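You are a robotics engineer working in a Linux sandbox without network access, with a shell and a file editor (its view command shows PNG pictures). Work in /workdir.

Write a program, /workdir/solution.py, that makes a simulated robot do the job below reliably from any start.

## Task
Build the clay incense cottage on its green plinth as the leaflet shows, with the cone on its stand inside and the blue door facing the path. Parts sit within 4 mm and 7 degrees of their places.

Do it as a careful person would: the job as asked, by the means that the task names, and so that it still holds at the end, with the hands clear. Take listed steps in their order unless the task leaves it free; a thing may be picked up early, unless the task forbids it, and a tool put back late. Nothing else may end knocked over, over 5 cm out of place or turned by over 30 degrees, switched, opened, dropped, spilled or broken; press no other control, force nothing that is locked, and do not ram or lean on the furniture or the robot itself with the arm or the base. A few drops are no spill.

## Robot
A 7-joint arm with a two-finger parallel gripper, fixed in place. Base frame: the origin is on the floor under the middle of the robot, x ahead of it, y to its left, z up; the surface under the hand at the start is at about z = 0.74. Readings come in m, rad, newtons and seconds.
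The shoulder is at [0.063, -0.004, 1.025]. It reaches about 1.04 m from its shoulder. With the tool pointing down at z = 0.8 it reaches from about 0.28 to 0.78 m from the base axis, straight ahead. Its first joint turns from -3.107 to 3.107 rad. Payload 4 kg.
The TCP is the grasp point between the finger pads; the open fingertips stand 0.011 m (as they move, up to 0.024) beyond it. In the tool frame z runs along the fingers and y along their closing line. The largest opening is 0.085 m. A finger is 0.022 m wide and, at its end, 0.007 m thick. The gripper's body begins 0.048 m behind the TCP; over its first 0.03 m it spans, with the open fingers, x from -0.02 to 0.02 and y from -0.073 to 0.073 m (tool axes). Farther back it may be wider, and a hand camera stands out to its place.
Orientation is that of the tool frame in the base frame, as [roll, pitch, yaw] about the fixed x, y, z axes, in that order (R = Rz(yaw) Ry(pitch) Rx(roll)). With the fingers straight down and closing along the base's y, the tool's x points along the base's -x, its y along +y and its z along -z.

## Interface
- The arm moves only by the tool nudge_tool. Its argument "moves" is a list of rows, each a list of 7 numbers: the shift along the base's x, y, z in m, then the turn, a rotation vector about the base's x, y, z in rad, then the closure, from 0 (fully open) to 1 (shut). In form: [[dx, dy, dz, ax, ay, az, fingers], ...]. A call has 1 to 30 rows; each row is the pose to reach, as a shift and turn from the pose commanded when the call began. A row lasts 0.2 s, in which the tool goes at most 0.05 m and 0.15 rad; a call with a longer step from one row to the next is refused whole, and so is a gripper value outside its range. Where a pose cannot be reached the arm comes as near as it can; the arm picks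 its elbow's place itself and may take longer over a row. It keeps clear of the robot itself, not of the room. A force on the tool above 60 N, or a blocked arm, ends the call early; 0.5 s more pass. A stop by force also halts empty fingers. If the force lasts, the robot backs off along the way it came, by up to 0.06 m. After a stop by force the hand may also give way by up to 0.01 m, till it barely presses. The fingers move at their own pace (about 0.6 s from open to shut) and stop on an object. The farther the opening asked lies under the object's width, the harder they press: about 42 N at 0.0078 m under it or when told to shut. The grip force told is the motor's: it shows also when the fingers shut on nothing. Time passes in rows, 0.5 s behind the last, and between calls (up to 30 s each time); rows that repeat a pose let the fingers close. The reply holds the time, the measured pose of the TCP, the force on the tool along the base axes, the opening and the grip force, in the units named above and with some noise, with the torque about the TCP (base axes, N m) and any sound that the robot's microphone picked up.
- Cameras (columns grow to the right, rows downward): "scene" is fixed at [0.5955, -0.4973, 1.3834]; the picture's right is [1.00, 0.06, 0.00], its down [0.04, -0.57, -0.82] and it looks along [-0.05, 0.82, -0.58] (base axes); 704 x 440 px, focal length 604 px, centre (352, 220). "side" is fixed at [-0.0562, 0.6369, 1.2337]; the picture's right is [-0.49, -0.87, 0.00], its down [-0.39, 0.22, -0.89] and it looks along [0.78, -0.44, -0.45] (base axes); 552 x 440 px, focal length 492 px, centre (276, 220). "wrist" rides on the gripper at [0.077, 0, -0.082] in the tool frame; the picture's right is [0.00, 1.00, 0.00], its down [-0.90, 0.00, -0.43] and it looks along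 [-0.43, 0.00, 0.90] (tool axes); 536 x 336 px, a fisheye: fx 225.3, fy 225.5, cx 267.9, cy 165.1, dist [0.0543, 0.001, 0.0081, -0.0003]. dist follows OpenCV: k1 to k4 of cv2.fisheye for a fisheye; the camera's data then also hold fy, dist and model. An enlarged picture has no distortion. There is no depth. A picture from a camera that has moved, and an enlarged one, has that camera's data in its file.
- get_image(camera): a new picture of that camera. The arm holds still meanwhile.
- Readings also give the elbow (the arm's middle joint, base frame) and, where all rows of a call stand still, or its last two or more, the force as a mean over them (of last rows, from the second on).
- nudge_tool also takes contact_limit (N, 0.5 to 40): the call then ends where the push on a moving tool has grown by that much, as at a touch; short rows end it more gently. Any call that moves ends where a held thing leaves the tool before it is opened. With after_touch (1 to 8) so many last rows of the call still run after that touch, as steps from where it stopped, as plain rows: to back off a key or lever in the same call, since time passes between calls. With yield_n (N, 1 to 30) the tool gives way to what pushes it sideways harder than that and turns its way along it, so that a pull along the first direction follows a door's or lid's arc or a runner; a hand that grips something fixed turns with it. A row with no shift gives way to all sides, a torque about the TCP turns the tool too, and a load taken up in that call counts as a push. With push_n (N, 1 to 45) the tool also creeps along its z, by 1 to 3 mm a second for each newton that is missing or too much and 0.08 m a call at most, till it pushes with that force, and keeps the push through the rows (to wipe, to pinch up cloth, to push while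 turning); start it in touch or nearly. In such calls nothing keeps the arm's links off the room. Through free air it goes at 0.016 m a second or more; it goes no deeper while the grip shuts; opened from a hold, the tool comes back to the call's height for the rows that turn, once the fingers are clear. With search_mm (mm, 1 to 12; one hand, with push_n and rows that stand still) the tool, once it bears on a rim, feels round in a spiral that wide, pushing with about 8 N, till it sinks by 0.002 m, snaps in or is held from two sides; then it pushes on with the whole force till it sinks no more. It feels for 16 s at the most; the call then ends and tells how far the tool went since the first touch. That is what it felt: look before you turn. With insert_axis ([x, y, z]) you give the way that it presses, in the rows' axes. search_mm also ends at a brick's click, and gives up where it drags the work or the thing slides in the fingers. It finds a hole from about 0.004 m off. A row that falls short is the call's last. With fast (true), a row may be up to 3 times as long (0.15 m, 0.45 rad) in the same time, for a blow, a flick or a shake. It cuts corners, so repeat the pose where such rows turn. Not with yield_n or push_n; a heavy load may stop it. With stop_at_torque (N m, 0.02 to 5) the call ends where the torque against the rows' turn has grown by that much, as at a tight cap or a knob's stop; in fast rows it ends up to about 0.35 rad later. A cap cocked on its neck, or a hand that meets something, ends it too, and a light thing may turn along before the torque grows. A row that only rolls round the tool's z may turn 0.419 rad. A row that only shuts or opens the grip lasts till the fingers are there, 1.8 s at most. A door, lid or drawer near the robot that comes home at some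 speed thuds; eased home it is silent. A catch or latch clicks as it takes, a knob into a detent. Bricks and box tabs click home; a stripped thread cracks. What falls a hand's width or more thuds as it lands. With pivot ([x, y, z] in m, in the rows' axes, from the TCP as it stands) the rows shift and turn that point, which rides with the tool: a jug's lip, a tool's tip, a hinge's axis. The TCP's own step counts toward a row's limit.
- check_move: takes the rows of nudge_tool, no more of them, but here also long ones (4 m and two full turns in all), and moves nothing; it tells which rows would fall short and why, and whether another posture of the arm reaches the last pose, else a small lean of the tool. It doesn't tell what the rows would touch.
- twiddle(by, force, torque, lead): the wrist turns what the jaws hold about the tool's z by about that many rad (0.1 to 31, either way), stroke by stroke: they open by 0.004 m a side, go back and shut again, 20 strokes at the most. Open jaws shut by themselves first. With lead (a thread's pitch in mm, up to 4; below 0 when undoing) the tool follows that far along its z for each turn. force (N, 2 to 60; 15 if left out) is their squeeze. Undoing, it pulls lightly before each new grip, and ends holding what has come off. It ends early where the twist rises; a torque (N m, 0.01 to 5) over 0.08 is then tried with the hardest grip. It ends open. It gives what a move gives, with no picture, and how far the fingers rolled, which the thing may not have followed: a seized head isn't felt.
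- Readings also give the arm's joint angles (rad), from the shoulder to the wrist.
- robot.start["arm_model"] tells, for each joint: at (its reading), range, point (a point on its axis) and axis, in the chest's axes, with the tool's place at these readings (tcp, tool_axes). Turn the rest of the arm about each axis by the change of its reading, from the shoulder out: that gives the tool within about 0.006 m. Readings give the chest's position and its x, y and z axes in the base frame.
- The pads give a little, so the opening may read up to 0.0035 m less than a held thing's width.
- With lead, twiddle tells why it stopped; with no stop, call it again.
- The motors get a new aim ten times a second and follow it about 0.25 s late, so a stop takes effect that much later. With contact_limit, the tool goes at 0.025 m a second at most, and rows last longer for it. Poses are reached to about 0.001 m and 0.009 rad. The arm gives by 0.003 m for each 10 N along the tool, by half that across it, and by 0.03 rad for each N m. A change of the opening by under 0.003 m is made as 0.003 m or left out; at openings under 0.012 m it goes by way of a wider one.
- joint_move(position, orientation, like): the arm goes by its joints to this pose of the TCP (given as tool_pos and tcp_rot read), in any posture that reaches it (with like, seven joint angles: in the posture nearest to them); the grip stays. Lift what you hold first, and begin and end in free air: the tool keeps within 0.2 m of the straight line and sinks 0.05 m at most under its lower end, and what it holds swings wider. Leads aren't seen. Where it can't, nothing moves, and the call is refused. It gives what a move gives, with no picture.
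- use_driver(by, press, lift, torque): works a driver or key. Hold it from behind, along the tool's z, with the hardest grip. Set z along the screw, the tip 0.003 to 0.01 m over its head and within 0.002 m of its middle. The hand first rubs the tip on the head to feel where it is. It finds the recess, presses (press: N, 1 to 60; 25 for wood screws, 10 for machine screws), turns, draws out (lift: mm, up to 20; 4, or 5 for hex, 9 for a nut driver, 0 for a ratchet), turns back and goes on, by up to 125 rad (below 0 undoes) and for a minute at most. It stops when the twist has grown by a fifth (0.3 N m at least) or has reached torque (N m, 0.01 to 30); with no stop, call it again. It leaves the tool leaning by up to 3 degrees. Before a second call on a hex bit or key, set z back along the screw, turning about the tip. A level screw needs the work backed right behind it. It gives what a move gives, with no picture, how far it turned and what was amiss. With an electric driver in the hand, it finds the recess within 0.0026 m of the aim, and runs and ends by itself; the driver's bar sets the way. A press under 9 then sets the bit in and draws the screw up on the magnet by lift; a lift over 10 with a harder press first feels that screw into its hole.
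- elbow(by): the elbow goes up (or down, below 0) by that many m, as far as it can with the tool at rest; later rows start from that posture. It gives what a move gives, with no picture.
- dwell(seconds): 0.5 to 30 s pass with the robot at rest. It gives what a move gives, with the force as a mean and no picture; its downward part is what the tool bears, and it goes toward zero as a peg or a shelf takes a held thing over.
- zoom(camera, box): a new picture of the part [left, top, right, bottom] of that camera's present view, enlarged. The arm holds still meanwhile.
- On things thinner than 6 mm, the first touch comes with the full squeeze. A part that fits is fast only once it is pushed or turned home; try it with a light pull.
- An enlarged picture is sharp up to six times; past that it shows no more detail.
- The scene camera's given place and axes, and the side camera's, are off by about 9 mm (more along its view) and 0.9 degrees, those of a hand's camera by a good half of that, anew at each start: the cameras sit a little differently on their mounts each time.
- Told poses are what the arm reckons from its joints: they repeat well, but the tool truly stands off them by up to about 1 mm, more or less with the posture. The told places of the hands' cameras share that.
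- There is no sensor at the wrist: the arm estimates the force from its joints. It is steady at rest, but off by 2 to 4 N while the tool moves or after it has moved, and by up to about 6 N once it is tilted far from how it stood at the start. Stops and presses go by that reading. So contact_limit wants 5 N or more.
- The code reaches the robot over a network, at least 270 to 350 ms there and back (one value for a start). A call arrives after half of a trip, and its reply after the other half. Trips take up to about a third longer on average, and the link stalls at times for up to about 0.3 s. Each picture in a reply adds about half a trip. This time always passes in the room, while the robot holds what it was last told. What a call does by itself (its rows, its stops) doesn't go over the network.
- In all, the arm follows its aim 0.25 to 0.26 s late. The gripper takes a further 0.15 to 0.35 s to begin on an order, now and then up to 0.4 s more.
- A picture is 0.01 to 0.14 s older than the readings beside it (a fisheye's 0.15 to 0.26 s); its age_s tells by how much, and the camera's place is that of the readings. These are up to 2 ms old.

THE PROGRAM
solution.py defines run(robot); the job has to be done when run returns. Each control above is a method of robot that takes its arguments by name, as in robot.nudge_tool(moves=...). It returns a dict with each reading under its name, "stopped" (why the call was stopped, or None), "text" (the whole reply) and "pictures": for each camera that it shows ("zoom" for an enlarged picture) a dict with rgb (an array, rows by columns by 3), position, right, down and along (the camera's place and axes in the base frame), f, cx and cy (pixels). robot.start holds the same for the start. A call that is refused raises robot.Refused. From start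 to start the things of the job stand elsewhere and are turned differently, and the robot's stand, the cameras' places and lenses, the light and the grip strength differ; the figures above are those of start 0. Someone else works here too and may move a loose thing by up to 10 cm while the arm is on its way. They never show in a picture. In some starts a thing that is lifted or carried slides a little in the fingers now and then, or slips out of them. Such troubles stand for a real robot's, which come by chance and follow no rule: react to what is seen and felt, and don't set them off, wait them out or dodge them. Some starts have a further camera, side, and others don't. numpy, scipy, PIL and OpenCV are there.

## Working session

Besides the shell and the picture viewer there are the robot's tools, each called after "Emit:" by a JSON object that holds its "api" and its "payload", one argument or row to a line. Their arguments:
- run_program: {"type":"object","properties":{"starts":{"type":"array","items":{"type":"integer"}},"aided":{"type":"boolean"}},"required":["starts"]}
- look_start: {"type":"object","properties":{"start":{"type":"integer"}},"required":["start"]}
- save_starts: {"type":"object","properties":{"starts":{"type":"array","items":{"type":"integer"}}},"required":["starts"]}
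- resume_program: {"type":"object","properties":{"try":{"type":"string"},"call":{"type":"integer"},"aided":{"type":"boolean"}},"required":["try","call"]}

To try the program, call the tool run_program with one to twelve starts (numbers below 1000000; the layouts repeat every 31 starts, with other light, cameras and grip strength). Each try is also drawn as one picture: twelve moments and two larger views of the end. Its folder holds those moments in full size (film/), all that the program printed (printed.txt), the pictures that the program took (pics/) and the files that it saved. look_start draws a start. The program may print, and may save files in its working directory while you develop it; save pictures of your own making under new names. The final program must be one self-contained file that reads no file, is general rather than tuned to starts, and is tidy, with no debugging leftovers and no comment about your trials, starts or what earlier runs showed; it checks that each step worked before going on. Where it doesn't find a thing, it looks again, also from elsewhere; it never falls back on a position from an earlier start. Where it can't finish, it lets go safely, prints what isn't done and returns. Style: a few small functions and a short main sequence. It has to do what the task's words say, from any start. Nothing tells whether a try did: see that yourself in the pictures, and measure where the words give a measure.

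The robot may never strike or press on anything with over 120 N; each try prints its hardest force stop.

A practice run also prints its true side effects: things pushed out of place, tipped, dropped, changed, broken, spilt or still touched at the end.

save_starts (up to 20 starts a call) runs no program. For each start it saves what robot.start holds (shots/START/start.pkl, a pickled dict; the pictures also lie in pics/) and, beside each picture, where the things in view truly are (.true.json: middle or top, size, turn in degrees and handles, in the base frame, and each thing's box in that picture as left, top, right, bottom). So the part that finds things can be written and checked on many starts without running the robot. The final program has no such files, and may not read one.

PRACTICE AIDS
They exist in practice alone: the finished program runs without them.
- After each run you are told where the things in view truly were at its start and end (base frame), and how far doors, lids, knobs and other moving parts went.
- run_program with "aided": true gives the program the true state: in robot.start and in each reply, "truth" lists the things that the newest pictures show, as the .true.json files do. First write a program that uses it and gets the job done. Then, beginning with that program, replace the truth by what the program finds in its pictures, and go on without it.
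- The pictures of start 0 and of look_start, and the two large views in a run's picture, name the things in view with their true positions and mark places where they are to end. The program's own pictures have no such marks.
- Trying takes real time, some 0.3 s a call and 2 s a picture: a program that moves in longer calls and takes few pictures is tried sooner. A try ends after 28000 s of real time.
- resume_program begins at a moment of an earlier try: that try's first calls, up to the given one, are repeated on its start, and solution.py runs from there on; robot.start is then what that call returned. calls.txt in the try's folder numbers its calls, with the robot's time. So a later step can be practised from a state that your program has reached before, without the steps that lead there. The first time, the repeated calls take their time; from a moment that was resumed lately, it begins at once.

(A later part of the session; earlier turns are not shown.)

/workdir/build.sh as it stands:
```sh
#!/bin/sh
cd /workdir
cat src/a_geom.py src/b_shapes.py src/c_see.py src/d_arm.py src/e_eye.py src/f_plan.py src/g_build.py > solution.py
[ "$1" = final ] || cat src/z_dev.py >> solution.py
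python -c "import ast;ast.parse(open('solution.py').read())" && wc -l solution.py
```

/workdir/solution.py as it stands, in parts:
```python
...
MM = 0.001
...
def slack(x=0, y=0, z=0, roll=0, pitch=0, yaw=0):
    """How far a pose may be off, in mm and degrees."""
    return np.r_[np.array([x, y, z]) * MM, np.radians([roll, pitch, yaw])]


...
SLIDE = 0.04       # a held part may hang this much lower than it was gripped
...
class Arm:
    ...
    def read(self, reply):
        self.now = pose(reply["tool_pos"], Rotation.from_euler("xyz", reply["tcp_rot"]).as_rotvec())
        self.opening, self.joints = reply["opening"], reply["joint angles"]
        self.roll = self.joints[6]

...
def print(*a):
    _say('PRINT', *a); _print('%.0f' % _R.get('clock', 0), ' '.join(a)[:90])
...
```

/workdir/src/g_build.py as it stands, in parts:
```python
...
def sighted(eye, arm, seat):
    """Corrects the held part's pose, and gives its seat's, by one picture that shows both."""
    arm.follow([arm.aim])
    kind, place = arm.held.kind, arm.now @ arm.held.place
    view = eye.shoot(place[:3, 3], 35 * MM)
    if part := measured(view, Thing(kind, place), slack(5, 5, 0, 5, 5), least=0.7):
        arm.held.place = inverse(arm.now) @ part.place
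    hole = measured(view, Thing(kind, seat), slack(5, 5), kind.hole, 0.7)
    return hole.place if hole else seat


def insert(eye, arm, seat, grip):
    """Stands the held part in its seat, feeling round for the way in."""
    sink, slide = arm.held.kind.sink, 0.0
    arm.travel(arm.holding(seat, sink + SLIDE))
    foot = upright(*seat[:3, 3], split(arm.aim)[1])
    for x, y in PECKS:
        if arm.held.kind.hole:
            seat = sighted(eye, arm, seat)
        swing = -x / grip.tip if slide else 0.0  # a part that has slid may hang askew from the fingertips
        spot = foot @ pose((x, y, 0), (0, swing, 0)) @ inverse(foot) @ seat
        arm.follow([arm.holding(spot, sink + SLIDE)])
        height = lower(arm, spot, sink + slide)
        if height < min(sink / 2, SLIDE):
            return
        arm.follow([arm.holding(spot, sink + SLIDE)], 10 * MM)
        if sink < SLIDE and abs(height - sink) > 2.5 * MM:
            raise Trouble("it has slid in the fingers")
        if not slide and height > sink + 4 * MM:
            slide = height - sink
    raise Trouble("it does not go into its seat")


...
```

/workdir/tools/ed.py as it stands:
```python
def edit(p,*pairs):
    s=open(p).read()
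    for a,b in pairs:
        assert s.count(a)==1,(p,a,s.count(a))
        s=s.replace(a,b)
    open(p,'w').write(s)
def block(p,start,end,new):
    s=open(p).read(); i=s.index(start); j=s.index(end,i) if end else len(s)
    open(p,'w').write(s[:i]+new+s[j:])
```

```bash
cd /workdir && python - <<'E'
import sys; sys.path.insert(0,'tools')
from ed import edit
edit('src/g_build.py',
('if sink < SLIDE and abs(height - sink) > 2.5 * MM:','if sink < SLIDE and height > sink + 2.5 * MM:'),
('slack(5, 5, 0, 5, 5), least=0.7)','slack(5, 5, 0, 5, 5))'))
E
./build.sh final; awk 'length>120' solution.py; sed -n '/^def sighted/,/^def put_back/p' solution.py; cp solution.py old/final_v7.py; python -c "print([(s,s%31) for s in (11003,12011,13028,14036,15053,16061,17078,18086,19103,21111,22128,23136)])"
```

```text
1152 solution.py
def sighted(eye, arm, seat):
    """Corrects the held part's pose, and gives its seat's, by one picture that shows both."""
    arm.follow([arm.aim])
    kind, place = arm.held.kind, arm.now @ arm.held.place
    view = eye.shoot(place[:3, 3], 35 * MM)
    if part := measured(view, Thing(kind, place), slack(5, 5, 0, 5, 5)):
        arm.held.place = inverse(arm.now) @ part.place
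    hole = measured(view, Thing(kind, seat), slack(5, 5), kind.hole, 0.7)
    return hole.place if hole else seat


def insert(eye, arm, seat, grip):
    """Stands the held part in its seat, feeling round for the way in."""
    sink, slide = arm.held.kind.sink, 0.0
    arm.travel(arm.holding(seat, sink + SLIDE))
    foot = upright(*seat[:3, 3], split(arm.aim)[1])
    for x, y in PECKS:
        if arm.held.kind.hole:
            seat = sighted(eye, arm, seat)
        swing = -x / grip.tip if slide else 0.0  # a part that has slid may hang askew from the fingertips
        spot = foot @ pose((x, y, 0), (0, swing, 0)) @ inverse(foot) @ seat
        arm.follow([arm.holding(spot, sink + SLIDE)])
        height = lower(arm, spot, sink + slide)
        if height < min(sink / 2, SLIDE):
            return
        arm.follow([arm.holding(spot, sink + SLIDE)], 10 * MM)
        if sink < SLIDE and height > sink + 2.5 * MM:
            raise Trouble("it has slid in the fingers")
        if not slide and height > sink + 4 * MM:
            slide = height - sink
    raise Trouble("it does not go into its seat")


def put_back(arm):
[(11003, 29), (12011, 14), (13028, 8), (14036, 24), (15053, 18), (16061, 3), (17078, 28), (18086, 13), (19103, 7), (21111, 0), (22128, 25), (23136, 10)]
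```

Emit:
{"api": "run_program", "payload": {
  "starts": [11003,12011,13028,14036,15053,16061,17078,18086,19103,21111,22128,23136],
  "aided": false
}}

```text
start 11003: the program ran to its end; ended at 758 s after 435 calls; force stops 0; side effects: none; picture: runs/030_start11003/film.png
truly, at the start (base frame, m): cottage plinth middle [0.538, 0.357, 0.75], turned -29.0 degrees; grooved post middle [0.31, 0.349, 0.78], turned 86.0 degrees; grooved post middle [0.543, 0.094, 0.78], turned 131.0 degrees; grooved post middle [0.412, 0.236, 0.78], turned 145.0 degrees; grooved post middle [0.453, 0.203, 0.78], turned -65.0 degrees; square window wall middle [0.306, 0.499, 0.778], turned 47.0 degrees; door wall middle [0.337, 0.471, 0.778], turned 47.0 degrees; square window wall middle [0.368, 0.442, 0.778], turned 47.0 degrees; round window wall middle [0.399, 0.414, 0.778], turned 47.0 degrees; incense stand middle [0.178, 0.469, 0.752], turned 58.0 degrees; incense cone middle [0.227, 0.42, 0.755], turned -145.0 degrees; cottage roof middle [0.658, 0.175, 0.779], turned -86.0 degrees; cottage chimney middle [0.609, 0.469, 0.755], turned -165.0 degrees; slotted drying block middle [0.352, 0.456, 0.749], turned -43.0 degrees
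truly, at the end (base frame, m): cottage plinth middle [0.538, 0.357, 0.75], turned -29.0 degrees; grooved post middle [0.597, 0.375, 0.786], turned 61.0 degrees; grooved post middle [0.524, 0.415, 0.786], turned 151.0 degrees; grooved post middle [0.564, 0.315, 0.786], turned 150.0 degrees; grooved post middle [0.491, 0.356, 0.786], turned -119.0 degrees; square window wall middle [0.508, 0.385, 0.791], turned 61.0 degrees; door wall middle [0.528, 0.336, 0.791], turned 151.0 degrees; square window wall middle [0.581, 0.345, 0.791], turned 60.0 degrees; round window wall middle [0.561, 0.395, 0.791], turned -30.0 degrees; incense stand middle [0.544, 0.365, 0.758], turned 14.0 degrees; incense cone middle [0.545, 0.366, 0.78], turned 170.0 degrees; cottage roof middle [0.545, 0.365, 0.857], turned -29.0 degrees; cottage chimney middle [0.545, 0.366, 0.903], turned -167.0 degrees; slotted drying block middle [0.352, 0.456, 0.749], turned -43.0 degrees; cottage leaflet middle [0.754, 0.543, 0.873], turned -45.0 degrees
cone: it has been moved
The cottage is built.

start 12011: the program ran to its end; ended at 903 s after 516 calls; force stops 0; side effects: none; picture: runs/030_start12011/film.png
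truly, at the start (base frame, m): cottage plinth middle [0.642, 0.21, 0.75], turned 106.0 degrees; grooved post middle [0.51, 0.034, 0.78], turned 64.0 degrees; grooved post middle [0.626, 0.012, 0.78], turned 61.0 degrees; grooved post middle [0.68, 0.045, 0.78], turned -67.0 degrees; grooved post middle [0.701, -0.015, 0.78], turned -72.0 degrees; square window wall middle [0.303, 0.323, 0.778], turned 63.0 degrees; door wall middle [0.34, 0.304, 0.778], turned 63.0 degrees; square window wall middle [0.378, 0.285, 0.778], turned 63.0 degrees; round window wall middle [0.415, 0.266, 0.778], turned 63.0 degrees; incense stand middle [0.542, 0.394, 0.752], turned 99.0 degrees; incense cone middle [0.376, 0.463, 0.755], turned -172.0 degrees; cottage roof middle [0.878, 0.066, 0.779], turned -166.0 degrees; cottage chimney middle [0.504, 0.352, 0.755], turned 167.0 degrees; hand crank middle [0.229, 0.552, 0.751], turned 45.0 degrees; slotted drying block middle [0.359, 0.295, 0.749], turned -27.0 degrees; spacer block middle [0.12, 0.587, 0.758], turned -45.0 degrees
truly, at the end (base frame, m): cottage plinth middle [0.642, 0.21, 0.75], turned 106.0 degrees; grooved post middle [0.588, 0.238, 0.786], turned 106.0 degrees; grooved post middle [0.676, 0.175, 0.786], turned 16.0 degrees; grooved post middle [0.611, 0.157, 0.786], turned 16.0 degrees; grooved post middle [0.653, 0.257, 0.786], turned -75.0 degrees; square window wall middle [0.62, 0.248, 0.791], turned 16.0 degrees; door wall middle [0.665, 0.216, 0.791], turned -75.0 degrees; square window wall middle [0.643, 0.166, 0.791], turned 15.0 degrees; round window wall middle [0.6, 0.198, 0.791], turned 106.0 degrees; incense stand middle [0.633, 0.206, 0.758], turned 76.0 degrees; incense cone middle [0.633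, 0.206, 0.78], turned 178.0 degrees; cottage roof middle [0.632, 0.207, 0.857], turned -74.0 degrees; cottage chimney middle [0.632, 0.207, 0.903], turned 154.0 degrees; slotted drying block middle [0.359, 0.295, 0.749], turned -27.0 degrees
post: none is to be seen where the hand can take it
The cottage is built.

start 13028: the program ran to its end; ended at 791 s after 443 calls; force stops 0; side effects: none; picture: runs/030_start13028/film.png
truly, at the start (base frame, m): cottage plinth middle [0.583, 0.396, 0.75], turned -47.0 degrees; grooved post middle [0.576, 0.087, 0.78], turned 18.0 degrees; grooved post middle [0.665, 0.195, 0.78], turned -113.0 degrees; grooved post middle [0.699, 0.134, 0.78], turned 60.0 degrees; grooved post middle [0.652, 0.3, 0.78], turned -151.0 degrees; square window wall middle [0.352, 0.418, 0.778], turned 47.0 degrees; door wall middle [0.382, 0.389, 0.778], turned 47.0 degrees; square window wall middle [0.413, 0.36, 0.778], turned 47.0 degrees; round window wall middle [0.443, 0.331, 0.778], turned 47.0 degrees; incense stand middle [0.347, 0.583, 0.752], turned -50.0 degrees; incense cone middle [0.292, 0.331, 0.755], turned -56.0 degrees; cottage roof middle [0.85, 0.138, 0.779], turned 151.0 degrees; cottage chimney middle [0.561, 0.239, 0.755], turned 161.0 degrees
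truly, at the end (base frame, m): cottage plinth middle [0.583, 0.396, 0.75], turned -47.0 degrees; grooved post middle [0.594, 0.349, 0.786], turned 42.0 degrees; grooved post middle [0.588, 0.456, 0.786], turned -48.0 degrees; grooved post middle [0.644, 0.394, 0.786], turned 133.0 degrees; grooved post middle [0.537, 0.411, 0.786], turned -137.0 degrees; square window wall middle [0.563, 0.434, 0.791], turned 42.0 degrees; door wall middle [0.565, 0.381, 0.791], turned 132.0 degrees; square window wall middle [0.619, 0.371, 0.791], turned 42.0 degrees; round window wall middle [0.615, 0.425, 0.791], turned -48.0 degrees; incense stand middle [0.59, 0.403, 0.758], turned -69.0 degrees; incense cone middle [0.59, 0.403, 0.78], turned -41.0 degrees; cottage roof middle [0.59, 0.403, 0.857], turned 132.0 degrees; cottage chimney middle [0.591, 0.402, 0.903], turned -168.0 degrees; slotted drying block middle [0.397, 0.375, 0.749], turned -43.0 degrees; cottage leaflet middle [0.86, 0.487, 0.873], turned -47.0 degrees
The cottage is built.

start 14036: the program ran to its end; ended at 715 s after 426 calls; force stops 0; side effects: none; picture: runs/030_start14036/film.png
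truly, at the start (base frame, m): cottage plinth middle [0.588, 0.215, 0.75], turned 37.0 degrees; grooved post middle [0.748, -0.025, 0.78], turned -84.0 degrees; grooved post middle [0.628, 0.092, 0.78], turned -150.0 degrees; grooved post middle [0.506, 0.049, 0.78], turned 66.0 degrees; grooved post middle [0.509, -0.031, 0.78], turned 65.0 degrees; square window wall middle [0.324, 0.243, 0.778], turned 50.0 degrees; door wall middle [0.357, 0.216, 0.778], turned 50.0 degrees; square window wall middle [0.389, 0.189, 0.778], turned 50.0 degrees; round window wall middle [0.421, 0.162, 0.778], turned 50.0 degrees; incense stand middle [0.476, 0.392, 0.752], turned 106.0 degrees; incense cone middle [0.323, 0.448, 0.755], turned 21.0 degrees; cottage roof middle [0.805, 0.069, 0.779], turned -73.0 degrees; cottage chimney middle [0.364, 0.463, 0.755], turned 10.0 degrees; slotted drying block middle [0.373, 0.202, 0.749], turned -40.0 degrees
truly, at the end (base frame, m): cottage plinth middle [0.588, 0.215, 0.75], turned 37.0 degrees; grooved post middle [0.636, 0.222, 0.786], turned -53.0 degrees; grooved post middle [0.528, 0.225, 0.786], turned -143.0 degrees; grooved post middle [0.595, 0.276, 0.786], turned 127.0 degrees; grooved post middle [0.569, 0.171, 0.786], turned 128.0 degrees; square window wall middle [0.547, 0.198, 0.791], turned -53.0 degrees; door wall middle [0.602, 0.197, 0.791], turned 37.0 degrees; square window wall middle [0.615, 0.249, 0.791], turned -53.0 degrees; round window wall middle [0.562, 0.251, 0.791], turned 37.0 degrees; incense stand middle [0.581, 0.223, 0.758], turned 106.0 degrees; incense cone middle [0.58, 0.223, 0.78], turned 4.0 degrees; cottage roof middle [0.581, 0.224, 0.857], turned -143.0 degrees; cottage chimney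 middle [0.581, 0.224, 0.903], turned -13.0 degrees; slotted drying block middle [0.373, 0.202, 0.749], turned -40.0 degrees; cottage leaflet middle [0.792, 0.394, 0.873], turned -54.0 degrees
The cottage is built.

start 15053: the program ran to its end; ended at 704 s after 421 calls; force stops 0; side effects: none; picture: runs/030_start15053/film.png
truly, at the start (base frame, m): cottage plinth middle [0.609, 0.374, 0.75], turned 126.0 degrees; grooved post middle [0.396, 0.287, 0.78], turned 83.0 degrees; grooved post middle [0.588, 0.147, 0.78], turned 20.0 degrees; grooved post middle [0.696, 0.118, 0.78], turned 175.0 degrees; grooved post middle [0.498, 0.194, 0.78], turned -45.0 degrees; square window wall middle [0.364, 0.559, 0.778], turned 51.0 degrees; door wall middle [0.397, 0.533, 0.778], turned 51.0 degrees; square window wall middle [0.429, 0.506, 0.778], turned 51.0 degrees; round window wall middle [0.462, 0.48, 0.778], turned 51.0 degrees; incense stand middle [0.435, 0.365, 0.752], turned 76.0 degrees; incense cone middle [0.449, 0.272, 0.755], turned -119.0 degrees; cottage roof middle [0.769, 0.216, 0.779], turned 42.0 degrees; cottage chimney middle [0.544, 0.514, 0.755], turned 149.0 degrees
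truly, at the end (base frame, m): cottage plinth middle [0.609, 0.374, 0.75], turned 126.0 degrees; grooved post middle [0.604, 0.421, 0.786], turned 36.0 degrees; grooved post middle [0.653, 0.353, 0.786], turned 36.0 degrees; grooved post middle [0.549, 0.382, 0.786], turned -144.0 degrees; grooved post middle [0.598, 0.313, 0.786], turned -55.0 degrees; square window wall middle [0.626, 0.333, 0.791], turned 36.0 degrees; door wall middle [0.629, 0.387, 0.791], turned -54.0 degrees; square window wall middle [0.577, 0.401, 0.791], turned 36.0 degrees; round window wall middle [0.573, 0.347, 0.791], turned 126.0 degrees; incense stand middle [0.601, 0.367, 0.758], turned 79.0 degrees; incense cone middle [0.601, 0.367, 0.78], turned -85.0 degrees; cottage roof middle [0.602, 0.367, 0.857], turned -54.0 degrees; cottage chimney middle [0.602, 0.367, 0.903], turned 140.0 degrees; slotted drying block middle [0.414, 0.519, 0.749], turned -39.0 degrees; cottage leaflet middle [0.803, 0.541, 0.873], turned -47.0 degrees
The cottage is built.

start 16061: the program ran to its end; ended at 703 s after 408 calls; force stops 0; side effects: none; picture: runs/030_start16061/film.png
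truly, at the start (base frame, m): cottage plinth middle [0.571, 0.365, 0.75], turned -177.0 degrees; grooved post middle [0.821, 0.168, 0.78], turned 58.0 degrees; grooved post middle [0.647, 0.075, 0.78], turned -116.0 degrees; grooved post middle [0.74, 0.073, 0.78], turned -80.0 degrees; grooved post middle [0.482, 0.156, 0.78], turned 63.0 degrees; square window wall middle [0.255, 0.468, 0.778], turned 29.0 degrees; door wall middle [0.275, 0.432, 0.778], turned 29.0 degrees; square window wall middle [0.295, 0.395, 0.778], turned 29.0 degrees; round window wall middle [0.315, 0.358, 0.778], turned 29.0 degrees; incense stand middle [0.512, 0.681, 0.752], turned 170.0 degrees; incense cone middle [0.451, 0.237, 0.755], turned 67.0 degrees; cottage roof middle [0.71, 0.245, 0.779], turned 43.0 degrees; cottage chimney middle [0.478, 0.538, 0.755], turned -57.0 degrees; slotted drying block middle [0.285, 0.413, 0.749], turned -61.0 degrees; cottage leaflet middle [0.801, 0.512, 0.873], turned -35.0 degrees
truly, at the end (base frame, m): cottage plinth middle [0.571, 0.365, 0.75], turned -177.0 degrees; grooved post middle [0.615, 0.323, 0.786], turned 92.0 degrees; grooved post middle [0.527, 0.387, 0.786], turned -87.0 degrees; grooved post middle [0.612, 0.391, 0.786], turned -87.0 degrees; grooved post middle [0.531, 0.319, 0.786], turned 2.0 degrees; square window wall middle [0.614, 0.357, 0.791], turned 93.0 degrees; door wall middle [0.569, 0.389, 0.791], turned 3.0 degrees; square window wall middle [0.53, 0.352, 0.791], turned 93.0 degrees; round window wall middle [0.573, 0.321, 0.791], turned 3.0 degrees; incense stand middle [0.572, 0.354, 0.758], turned 150.0 degrees; incense cone middle [0.573, 0.355, 0.78], turned 47.0 degrees; cottage roof middle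 [0.571, 0.354, 0.857], turned 3.0 degrees; cottage chimney middle [0.572, 0.355, 0.903], turned -70.0 degrees; slotted drying block middle [0.285, 0.413, 0.749], turned -61.0 degrees; cottage leaflet middle [0.801, 0.512, 0.873], turned -35.0 degrees
The cottage is built.

start 17078: the program ran to its end; ended at 756 s after 407 calls; force stops 0; side effects: none; picture: runs/030_start17078/film.png
truly, at the start (base frame, m): cottage plinth middle [0.654, 0.159, 0.75], turned -45.0 degrees; grooved post middle [0.552, 0.113, 0.78], turned -45.0 degrees; grooved post middle [0.8, -0.135, 0.78], turned 70.0 degrees; grooved post middle [0.739, -0.019, 0.78], turned 133.0 degrees; grooved post middle [0.709, 0.301, 0.78], turned -6.0 degrees; square window wall middle [0.419, 0.351, 0.778], turned 59.0 degrees; door wall middle [0.455, 0.329, 0.778], turned 59.0 degrees; square window wall middle [0.491, 0.308, 0.778], turned 59.0 degrees; round window wall middle [0.527, 0.286, 0.778], turned 59.0 degrees; incense stand middle [0.525, 0.039, 0.752], turned -158.0 degrees; incense cone middle [0.631, 0.295, 0.755], turned 177.0 degrees; cottage roof middle [0.808, 0.055, 0.779], turned -140.0 degrees; cottage chimney middle [0.582, 0.249, 0.755], turned 155.0 degrees; slotted drying block middle [0.473, 0.319, 0.749], turned -31.0 degrees; hand crank middle [0.265, 0.517, 0.751], turned 45.0 degrees; spacer block middle [0.156, 0.552, 0.758], turned -45.0 degrees
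truly, at the end (base frame, m): cottage plinth middle [0.654, 0.159, 0.75], turned -45.0 degrees; grooved post middle [0.655, 0.22, 0.786], turned -45.0 degrees; grooved post middle [0.667, 0.113, 0.786], turned 136.0 degrees; grooved post middle [0.607, 0.172, 0.786], turned 135.0 degrees; grooved post middle [0.714, 0.161, 0.786], turned 46.0 degrees; square window wall middle [0.631, 0.197, 0.791], turned 45.0 degrees; door wall middle [0.637, 0.143, 0.791], turned 134.0 degrees; square window wall middle [0.69, 0.137, 0.791], turned 45.0 degrees; round window wall middle [0.684, 0.191, 0.791], turned -46.0 degrees; incense stand middle [0.661, 0.168, 0.758], turned -144.0 degrees; incense cone middle [0.662, 0.168, 0.78], turned -109.0 degrees; cottage roof middle [0.661, 0.168, 0.857], turned -45.0 degrees; cottage chimney middle [0.662, 0.168, 0.903], turned 50.0 degrees; slotted drying block middle [0.473, 0.319, 0.749], turned -31.0 degrees; cottage leaflet middle [0.828, 0.43, 0.873], turned -52.0 degrees
The cottage is built.

start 18086: the program ran to its end; ended at 757 s after 436 calls; force stops 0; side effects: none; picture: runs/030_start18086/film.png
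truly, at the start (base frame, m): cottage plinth middle [0.662, 0.091, 0.75], turned -116.0 degrees; grooved post middle [0.618, 0.235, 0.78], turned 45.0 degrees; grooved post middle [0.746, -0.004, 0.78], turned -178.0 degrees; grooved post middle [0.686, -0.076, 0.78], turned -141.0 degrees; grooved post middle [0.545, -0.012, 0.78], turned -67.0 degrees; square window wall middle [0.431, 0.281, 0.778], turned 22.0 degrees; door wall middle [0.447, 0.242, 0.778], turned 22.0 degrees; square window wall middle [0.463, 0.203, 0.778], turned 22.0 degrees; round window wall middle [0.479, 0.164, 0.778], turned 22.0 degrees; incense stand middle [0.58, -0.054, 0.752], turned -73.0 degrees; incense cone middle [0.356, 0.326, 0.755], turned -148.0 degrees; cottage roof middle [0.839, -0.085, 0.779], turned -74.0 degrees; cottage chimney middle [0.352, 0.117, 0.755], turned -133.0 degrees; slotted drying block middle [0.455, 0.223, 0.749], turned -68.0 degrees
truly, at the end (base frame, m): cottage plinth middle [0.662, 0.091, 0.75], turned -116.0 degrees; grooved post middle [0.622, 0.064, 0.786], turned -25.0 degrees; grooved post middle [0.658, 0.14, 0.786], turned 154.0 degrees; grooved post middle [0.719, 0.11, 0.786], turned -116.0 degrees; grooved post middle [0.683, 0.034, 0.786], turned -116.0 degrees; square window wall middle [0.688, 0.125, 0.791], turned -26.0 degrees; door wall middle [0.639, 0.102, 0.791], turned 64.0 degrees; square window wall middle [0.652, 0.05, 0.791], turned -26.0 degrees; round window wall middle [0.701, 0.073, 0.791], turned -116.0 degrees; incense stand middle [0.671, 0.087, 0.758], turned -26.0 degrees; incense cone middle [0.669, 0.088, 0.78], turned -174.0 degrees; cottage roof middle [0.671, 0.088, 0.857], turned -116.0 degrees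; cottage chimney middle [0.671, 0.088, 0.903], turned -139.0 degrees; slotted drying block middle [0.454, 0.223, 0.749], turned -68.0 degrees; cottage leaflet middle [0.836, 0.335, 0.873], turned -45.0 degrees
The cottage is built.

start 19103: the program ran to its end; ended at 795 s after 466 calls; force stops 0; side effects: none; picture: runs/030_start19103/film.png
truly, at the start (base frame, m): cottage plinth middle [0.573, 0.201, 0.75], turned -11.0 degrees; grooved post middle [0.348, 0.334, 0.78], turned 42.0 degrees; grooved post middle [0.721, 0.245, 0.78], turned 173.0 degrees; grooved post middle [0.657, 0.089, 0.78], turned 69.0 degrees; grooved post middle [0.647, -0.016, 0.78], turned 154.0 degrees; square window wall middle [0.394, 0.424, 0.778], turned 36.0 degrees; door wall middle [0.419, 0.39, 0.778], turned 36.0 degrees; square window wall middle [0.444, 0.356, 0.778], turned 36.0 degrees; round window wall middle [0.468, 0.322, 0.778], turned 36.0 degrees; incense stand middle [0.545, 0.45, 0.752], turned 93.0 degrees; incense cone middle [0.42, 0.587, 0.755], turned 163.0 degrees; cottage roof middle [0.842, 0.168, 0.779], turned 9.0 degrees; cottage chimney middle [0.512, 0.516, 0.755], turned -137.0 degrees; slotted drying block middle [0.431, 0.373, 0.749], turned -54.0 degrees
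truly, at the end (base frame, m): cottage plinth middle [0.573, 0.201, 0.75], turned -11.0 degrees; grooved post middle [0.623, 0.235, 0.786], turned -11.0 degrees; grooved post middle [0.527, 0.185, 0.786], turned 168.0 degrees; grooved post middle [0.61, 0.168, 0.786], turned 79.0 degrees; grooved post middle [0.54, 0.252, 0.786], turned 169.0 degrees; square window wall middle [0.534, 0.218, 0.791], turned 79.0 degrees; door wall middle [0.569, 0.176, 0.791], turned -11.0 degrees; square window wall middle [0.617, 0.201, 0.791], turned 79.0 degrees; round window wall middle [0.582, 0.243, 0.791], turned -12.0 degrees; incense stand middle [0.575, 0.21, 0.758], turned 75.0 degrees; incense cone middle [0.576, 0.209, 0.78], turned 122.0 degrees; cottage roof middle [0.575, 0.21, 0.857], turned -11.0 degrees; cottage chimney middle [0.576, 0.21, 0.903], turned -169.0 degrees; slotted drying block middle [0.431, 0.373, 0.749], turned -54.0 degrees
roof: it has slid in the fingers
The cottage is built.

start 21111: the program ran to its end; ended at 749 s after 451 calls; force stops 0; side effects: none; picture: runs/030_start21111/film.png
truly, at the start (base frame, m): cottage plinth middle [0.669, 0.311, 0.75], turned 38.0 degrees; grooved post middle [0.843, 0.018, 0.78], turned -61.0 degrees; grooved post middle [0.538, 0.213, 0.78], turned 139.0 degrees; grooved post middle [0.606, 0.416, 0.78], turned -159.0 degrees; grooved post middle [0.499, 0.155, 0.78], turned -56.0 degrees; square window wall middle [0.371, 0.415, 0.778], turned 48.0 degrees; door wall middle [0.402, 0.387, 0.778], turned 48.0 degrees; square window wall middle [0.433, 0.358, 0.778], turned 48.0 degrees; round window wall middle [0.464, 0.33, 0.778], turned 48.0 degrees; incense stand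 middle [0.583, 0.481, 0.752], turned -56.0 degrees; incense cone middle [0.426, 0.236, 0.755], turned -88.0 degrees; cottage roof middle [0.802, 0.161, 0.779], turned -64.0 degrees; cottage chimney middle [0.512, 0.434, 0.755], turned -65.0 degrees; spacer block middle [0.12, 0.658, 0.758], turned -45.0 degrees; hand crank middle [0.229, 0.623, 0.751], turned 45.0 degrees; bearing block middle [0.078, 0.7, 0.755], turned -45.0 degrees
truly, at the end (base frame, m): cottage plinth middle [0.669, 0.311, 0.75], turned 38.0 degrees; grooved post middle [0.608, 0.319, 0.786], turned -52.0 degrees; grooved post middle [0.651, 0.265, 0.786], turned 128.0 degrees; grooved post middle [0.674, 0.371, 0.786], turned -142.0 degrees; grooved post middle [0.716, 0.317, 0.786], turned -52.0 degrees; square window wall middle [0.63, 0.291, 0.791], turned -52.0 degrees; door wall middle [0.684, 0.291, 0.791], turned 38.0 degrees; square window wall middle [0.696, 0.343, 0.791], turned 128.0 degrees; round window wall middle [0.642, 0.344, 0.791], turned 38.0 degrees; incense stand middle [0.663, 0.318, 0.758], turned -88.0 degrees; incense cone middle [0.664, 0.317, 0.78], turned -106.0 degrees; cottage roof middle [0.663, 0.318, 0.857], turned -142.0 degrees; cottage chimney middle [0.663, 0.318, 0.903], turned -85.0 degrees; slotted drying block middle [0.418, 0.372, 0.749], turned -42.0 degrees; cottage leaflet middle [0.792, 0.554, 0.873], turned -50.0 degrees
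The cottage is built.

start 22128: the program ran to its end; ended at 739 s after 435 calls; force stops 0; side effects: none; picture: runs/030_start22128/film.png
truly, at the start (base frame, m): cottage plinth middle [0.613, 0.239, 0.75], turned -52.0 degrees; grooved post middle [0.456, 0.13, 0.78], turned 165.0 degrees; grooved post middle [0.773, 0.024, 0.78], turned -150.0 degrees; grooved post middle [0.759, 0.327, 0.78], turned -22.0 degrees; grooved post middle [0.722, 0.016, 0.78], turned 111.0 degrees; square window wall middle [0.378, 0.399, 0.778], turned 47.0 degrees; door wall middle [0.409, 0.37, 0.778], turned 47.0 degrees; square window wall middle [0.439, 0.342, 0.778], turned 47.0 degrees; round window wall middle [0.47, 0.313, 0.778], turned 47.0 degrees; incense stand middle [0.579, 0.507, 0.752], turned -157.0 degrees; incense cone middle [0.413, 0.544, 0.755], turned 99.0 degrees; cottage roof middle [0.827, 0.122, 0.779], turned 50.0 degrees; cottage chimney middle [0.453, 0.22, 0.755], turned 2.0 degrees; spacer block middle [0.156, 0.622, 0.758], turned -45.0 degrees; hand crank middle [0.265, 0.587, 0.751], turned 45.0 degrees; bearing block middle [0.113, 0.665, 0.755], turned -45.0 degrees
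truly, at the end (base frame, m): cottage plinth middle [0.613, 0.239, 0.75], turned -52.0 degrees; grooved post middle [0.62, 0.191, 0.786], turned -142.0 degrees; grooved post middle [0.568, 0.257, 0.786], turned -142.0 degrees; grooved post middle [0.621, 0.299, 0.786], turned -51.0 degrees; grooved post middle [0.674, 0.233, 0.786], turned 129.0 degrees; square window wall middle [0.594, 0.277, 0.791], turned 38.0 degrees; door wall middle [0.593, 0.224, 0.791], turned 128.0 degrees; square window wall middle [0.647, 0.211, 0.791], turned 38.0 degrees; round window wall middle [0.647, 0.265, 0.791], turned -52.0 degrees; incense stand middle [0.621, 0.245, 0.758], turned -168.0 degrees; incense cone middle [0.621, 0.245, 0.78], turned 99.0 degrees; cottage roof middle [0.621, 0.244, 0.857], turned -52.0 degrees; cottage chimney middle [0.621, 0.244, 0.903], turned -18.0 degrees; slotted drying block middle [0.424, 0.356, 0.749], turned -43.0 degrees
The cottage is built.

start 23136: the program ran to its end; ended at 746 s after 437 calls; force stops 0; side effects: none; picture: runs/030_start23136/film.png
truly, at the start (base frame, m): cottage plinth middle [0.652, 0.133, 0.75], turned 34.0 degrees; grooved post middle [0.516, 0.003, 0.78], turned 104.0 degrees; grooved post middle [0.554, 0.03, 0.78], turned -175.0 degrees; grooved post middle [0.436, 0.149, 0.78], turned 79.0 degrees; grooved post middle [0.771, 0.036, 0.78], turned -155.0 degrees; square window wall middle [0.425, 0.342, 0.778], turned 57.0 degrees; door wall middle [0.461, 0.319, 0.778], turned 57.0 degrees; square window wall middle [0.496, 0.297, 0.778], turned 57.0 degrees; round window wall middle [0.531, 0.274, 0.778], turned 57.0 degrees; incense stand middle [0.357, 0.252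, 0.752], turned -169.0 degrees; incense cone middle [0.296, 0.233, 0.755], turned -125.0 degrees; cottage roof middle [0.829, -0.107, 0.779], turned -176.0 degrees; cottage chimney middle [0.486, 0.097, 0.755], turned -14.0 degrees
truly, at the end (base frame, m): cottage plinth middle [0.652, 0.133, 0.75], turned 34.0 degrees; grooved post middle [0.7, 0.137, 0.786], turned 124.0 degrees; grooved post middle [0.662, 0.194, 0.786], turned -146.0 degrees; grooved post middle [0.593, 0.147, 0.786], turned 124.0 degrees; grooved post middle [0.63, 0.09, 0.786], turned -146.0 degrees; square window wall middle [0.611, 0.119, 0.791], turned -56.0 degrees; door wall middle [0.665, 0.114, 0.791], turned 34.0 degrees; square window wall middle [0.681, 0.166, 0.791], turned -56.0 degrees; round window wall middle [0.627, 0.171, 0.791], turned 34.0 degrees; incense stand middle [0.646, 0.142, 0.758], turned 160.0 degrees; incense cone middle [0.647, 0.142, 0.78], turned -143.0 degrees; cottage roof middle [0.647, 0.142, 0.857], turned -146.0 degrees; cottage chimney middle [0.647, 0.142, 0.903], turned 19.0 degrees; slotted drying block middle [0.478, 0.308, 0.749], turned -33.0 degrees; cottage leaflet middle [0.837, 0.317, 0.873], turned -38.0 degrees
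The cottage is built.
```

```bash
cd /workdir && cmp solution.py old/final_v7.py && echo same && wc -l solution.py && python3 -c "import ast;ast.parse(open('solution.py').read())" && grep -nE "open\(|pickle|truth|imwrite|np\.save|np\.load" solution.py; ls -d runs/030_*; ls runs/030_start21111; echo ---; cat tools/score23.py; for d in runs/030_*; do echo "== $d"; cat $d/printed.txt | tail -5; done
```

```text
same
1152 solution.py
runs/030_start11003
runs/030_start12011
runs/030_start13028
runs/030_start14036
runs/030_start15053
runs/030_start16061
runs/030_start17078
runs/030_start18086
runs/030_start19103
runs/030_start21111
runs/030_start22128
runs/030_start23136
calls.txt
film
film.png
pics
printed.txt
solution.py
---
import numpy as np
# plinth; 4 posts; sq, door, sq, round; stand, cone, roof, chimney  (x,y,z,turn)
D={
20:"581 255 750 24;601 313 786 114;629 250 786 -65;524 278 786 -156;552 216 786 114;538 246 791 114;591 232 791 24;614 281 791 114;563 295 791 24;577 264 758 0;577 263 780 0;576 265 857 25;576 264 903 0",
21:"612 371 750 -132;622 418 786 138;673 373 786 48;566 356 786 -42;617 311 786 -41;647 396 791 -42;593 388 791 48;591 334 791 -42;644 343 791 48;620 366 758 0;619 366 780 0;619 365 857 48;618 365 903 0",
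22:"542 262 750 -122;544 310 786 58;499 239 786 58;557 203 786 -122;602 273 786 148;573 291 791 -32;522 274 791 58;528 220 791 -33;579 238 791 57;551 257 758 0;553 256 780 0;552 256 857 58;552 255 903 0",
23:"601 206 750 -42;661 210 786 138;553 216 786 138;599 266 786 -132;616 159 786 -42;577 241 791 48;584 187 791 138;638 185 791 48;630 237 791 -42;608 213 758 0;608 212 780 0;607 212 857 -42;607 212 903 0",
24:"588 215 750 37;594 276 786 -53;636 221 786 -143;527 225 786 127;568 171 786 127;548 197 791 -53;602 196 791 37;615 248 791 -53;561 251 791 38;582 224 758 0;581 223 780 0;581 223 857 -143;582 223 903 0",
25:"613 239 750 -52;620 191 786 -142;568 257 786 -142;622 299 786 -52;674 233 786 128;595 277 791 38;594 224 791 128;647 212 791 38;648 265 791 -52;620 245 758 0;621 245 780 0;622 244 857 -52;621 243 903 0",
26:"614 272 750 -35;566 276 786 -126;674 283 786 145;635 228 786 54;606 331 786 54;587 303 791 55;601 252 791 145;655 255 791 54;640 306 791 -36;621 279 758 0;622 278 780 0;620 278 857 -35;620 277 903 0",
27:"523 256 750 140;526 195 786 -130;570 247 786 50;507 301 786 49;462 250 786 -41;548 220 791 50;538 273 791 -40;485 275 791 49;493 222 791 139;517 248 758 0;517 248 780 0;516 248 857 -41;517 247 903 0",
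28:"654 159 750 -45;667 112 786 -44;656 219 786 135;608 171 786 135;715 160 786 45;692 136 791 45;637 141 791 135;633 195 791 45;686 189 791 -45;661 166 758 0;662 165 780 0;662 166 857 -45;663 166 903 0",
29:"538 357 750 -29;523 416 786 61;563 315 786 151;489 356 786 -119;596 375 786 -30;506 387 791 60;525 335 791 151;579 346 791 61;560 395 791 -29;542 366 758 0;543 366 780 0;542 365 857 -29;542 366 903 0",
30:"535 281 750 -50;542 342 786 -140;490 298 786 130;596 277 786 40;544 234 786 130;516 320 791 40;518 266 791 130;570 255 791 40;569 310 791 -50;543 288 758 0;543 288 780 0;543 289 857 -50;544 289 903 0"}
posts=[(x,y,786) for x in(-42,42) for y in(-34,34)]; sq=[(-42,0,791),(42,0,791)]
T=[(posts,0,90)]*4+[(sq,90,180),([(0,-34,791)],0,180),(sq,90,180),([(0,34,791)],0,180),([(0,0,758)],0,0),([(0,0,780)],0,0),([(0,0,857)],0,180),([(0,0,903)],0,0)]
for s,t in D.items():
    r=np.array([[float(v) for v in p.split()] for p in t.split(';')]); a=np.radians(r[0,3])
    R=np.array([[np.cos(a),-np.sin(a)],[np.sin(a),np.cos(a)]]); e=[];g=[]
    for p,(c,y,per) in zip(r[1:],T):
        l=np.r_[R.T@(p[:2]-r[0,:2])-[0,10],p[2]]
        e.append(min(np.linalg.norm(l-k) for k in c)); g.append(abs((p[3]-r[0,3]-y+per/2)%per-per/2) if per else 0)
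    print(s,'worst %.1f mm, %.0f deg'%(max(e),max(g)))
== runs/030_start11003
cone: it has been moved
The cottage is built.
== runs/030_start12011
post: none is to be seen where the hand can take it
The cottage is built.
== runs/030_start13028
The cottage is built.
== runs/030_start14036
The cottage is built.
== runs/030_start15053
The cottage is built.
== runs/030_start16061
The cottage is built.
== runs/030_start17078
The cottage is built.
== runs/030_start18086
The cottage is built.
== runs/030_start19103
roof: it has slid in the fingers
The cottage is built.
== runs/030_start21111
The cottage is built.
== runs/030_start22128
The cottage is built.
== runs/030_start23136
The cottage is built.
```

View /workdir/runs/030_start21111/film.png

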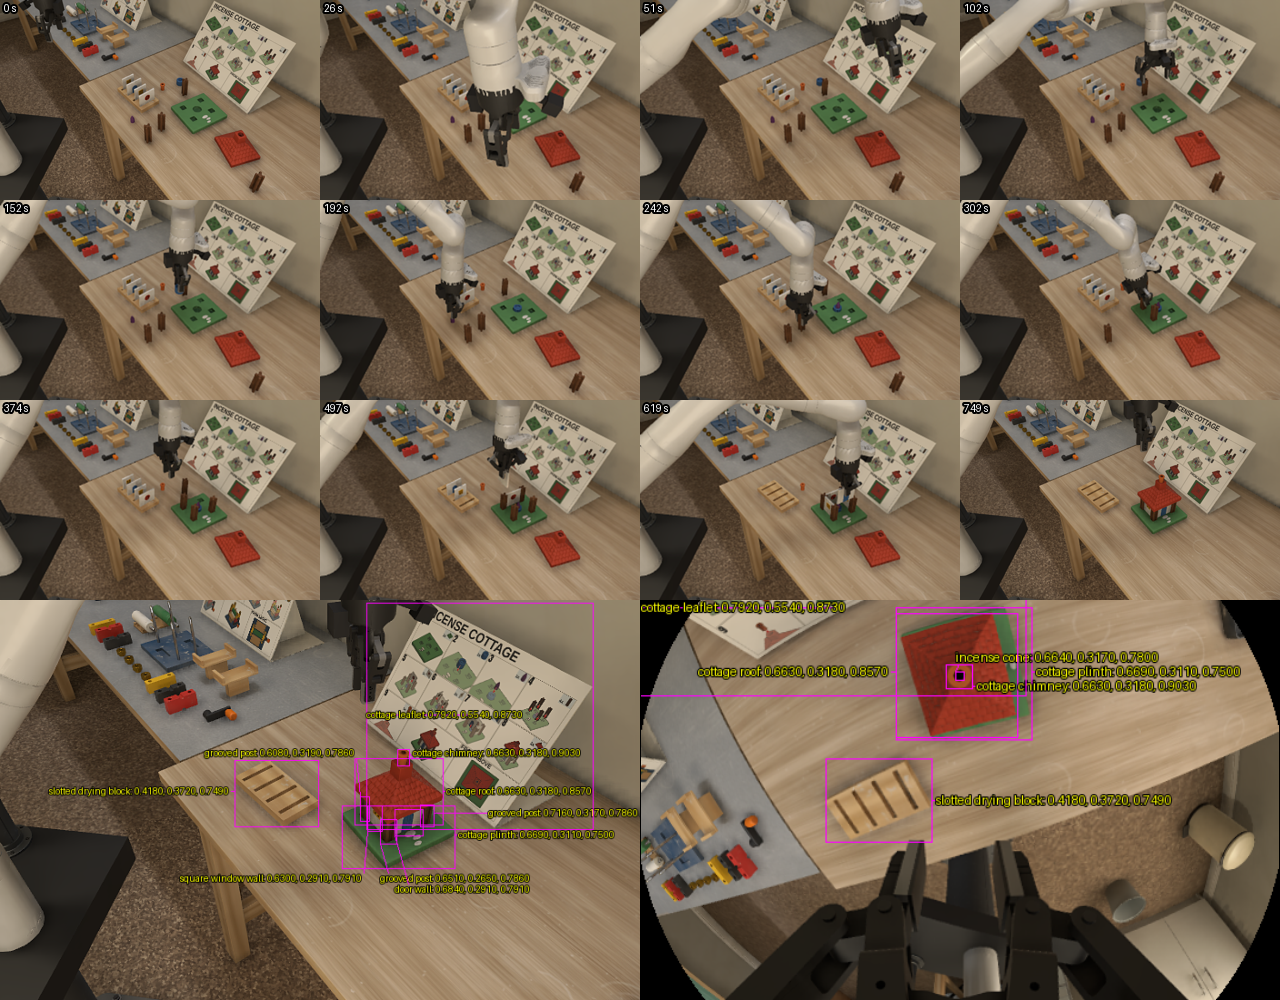

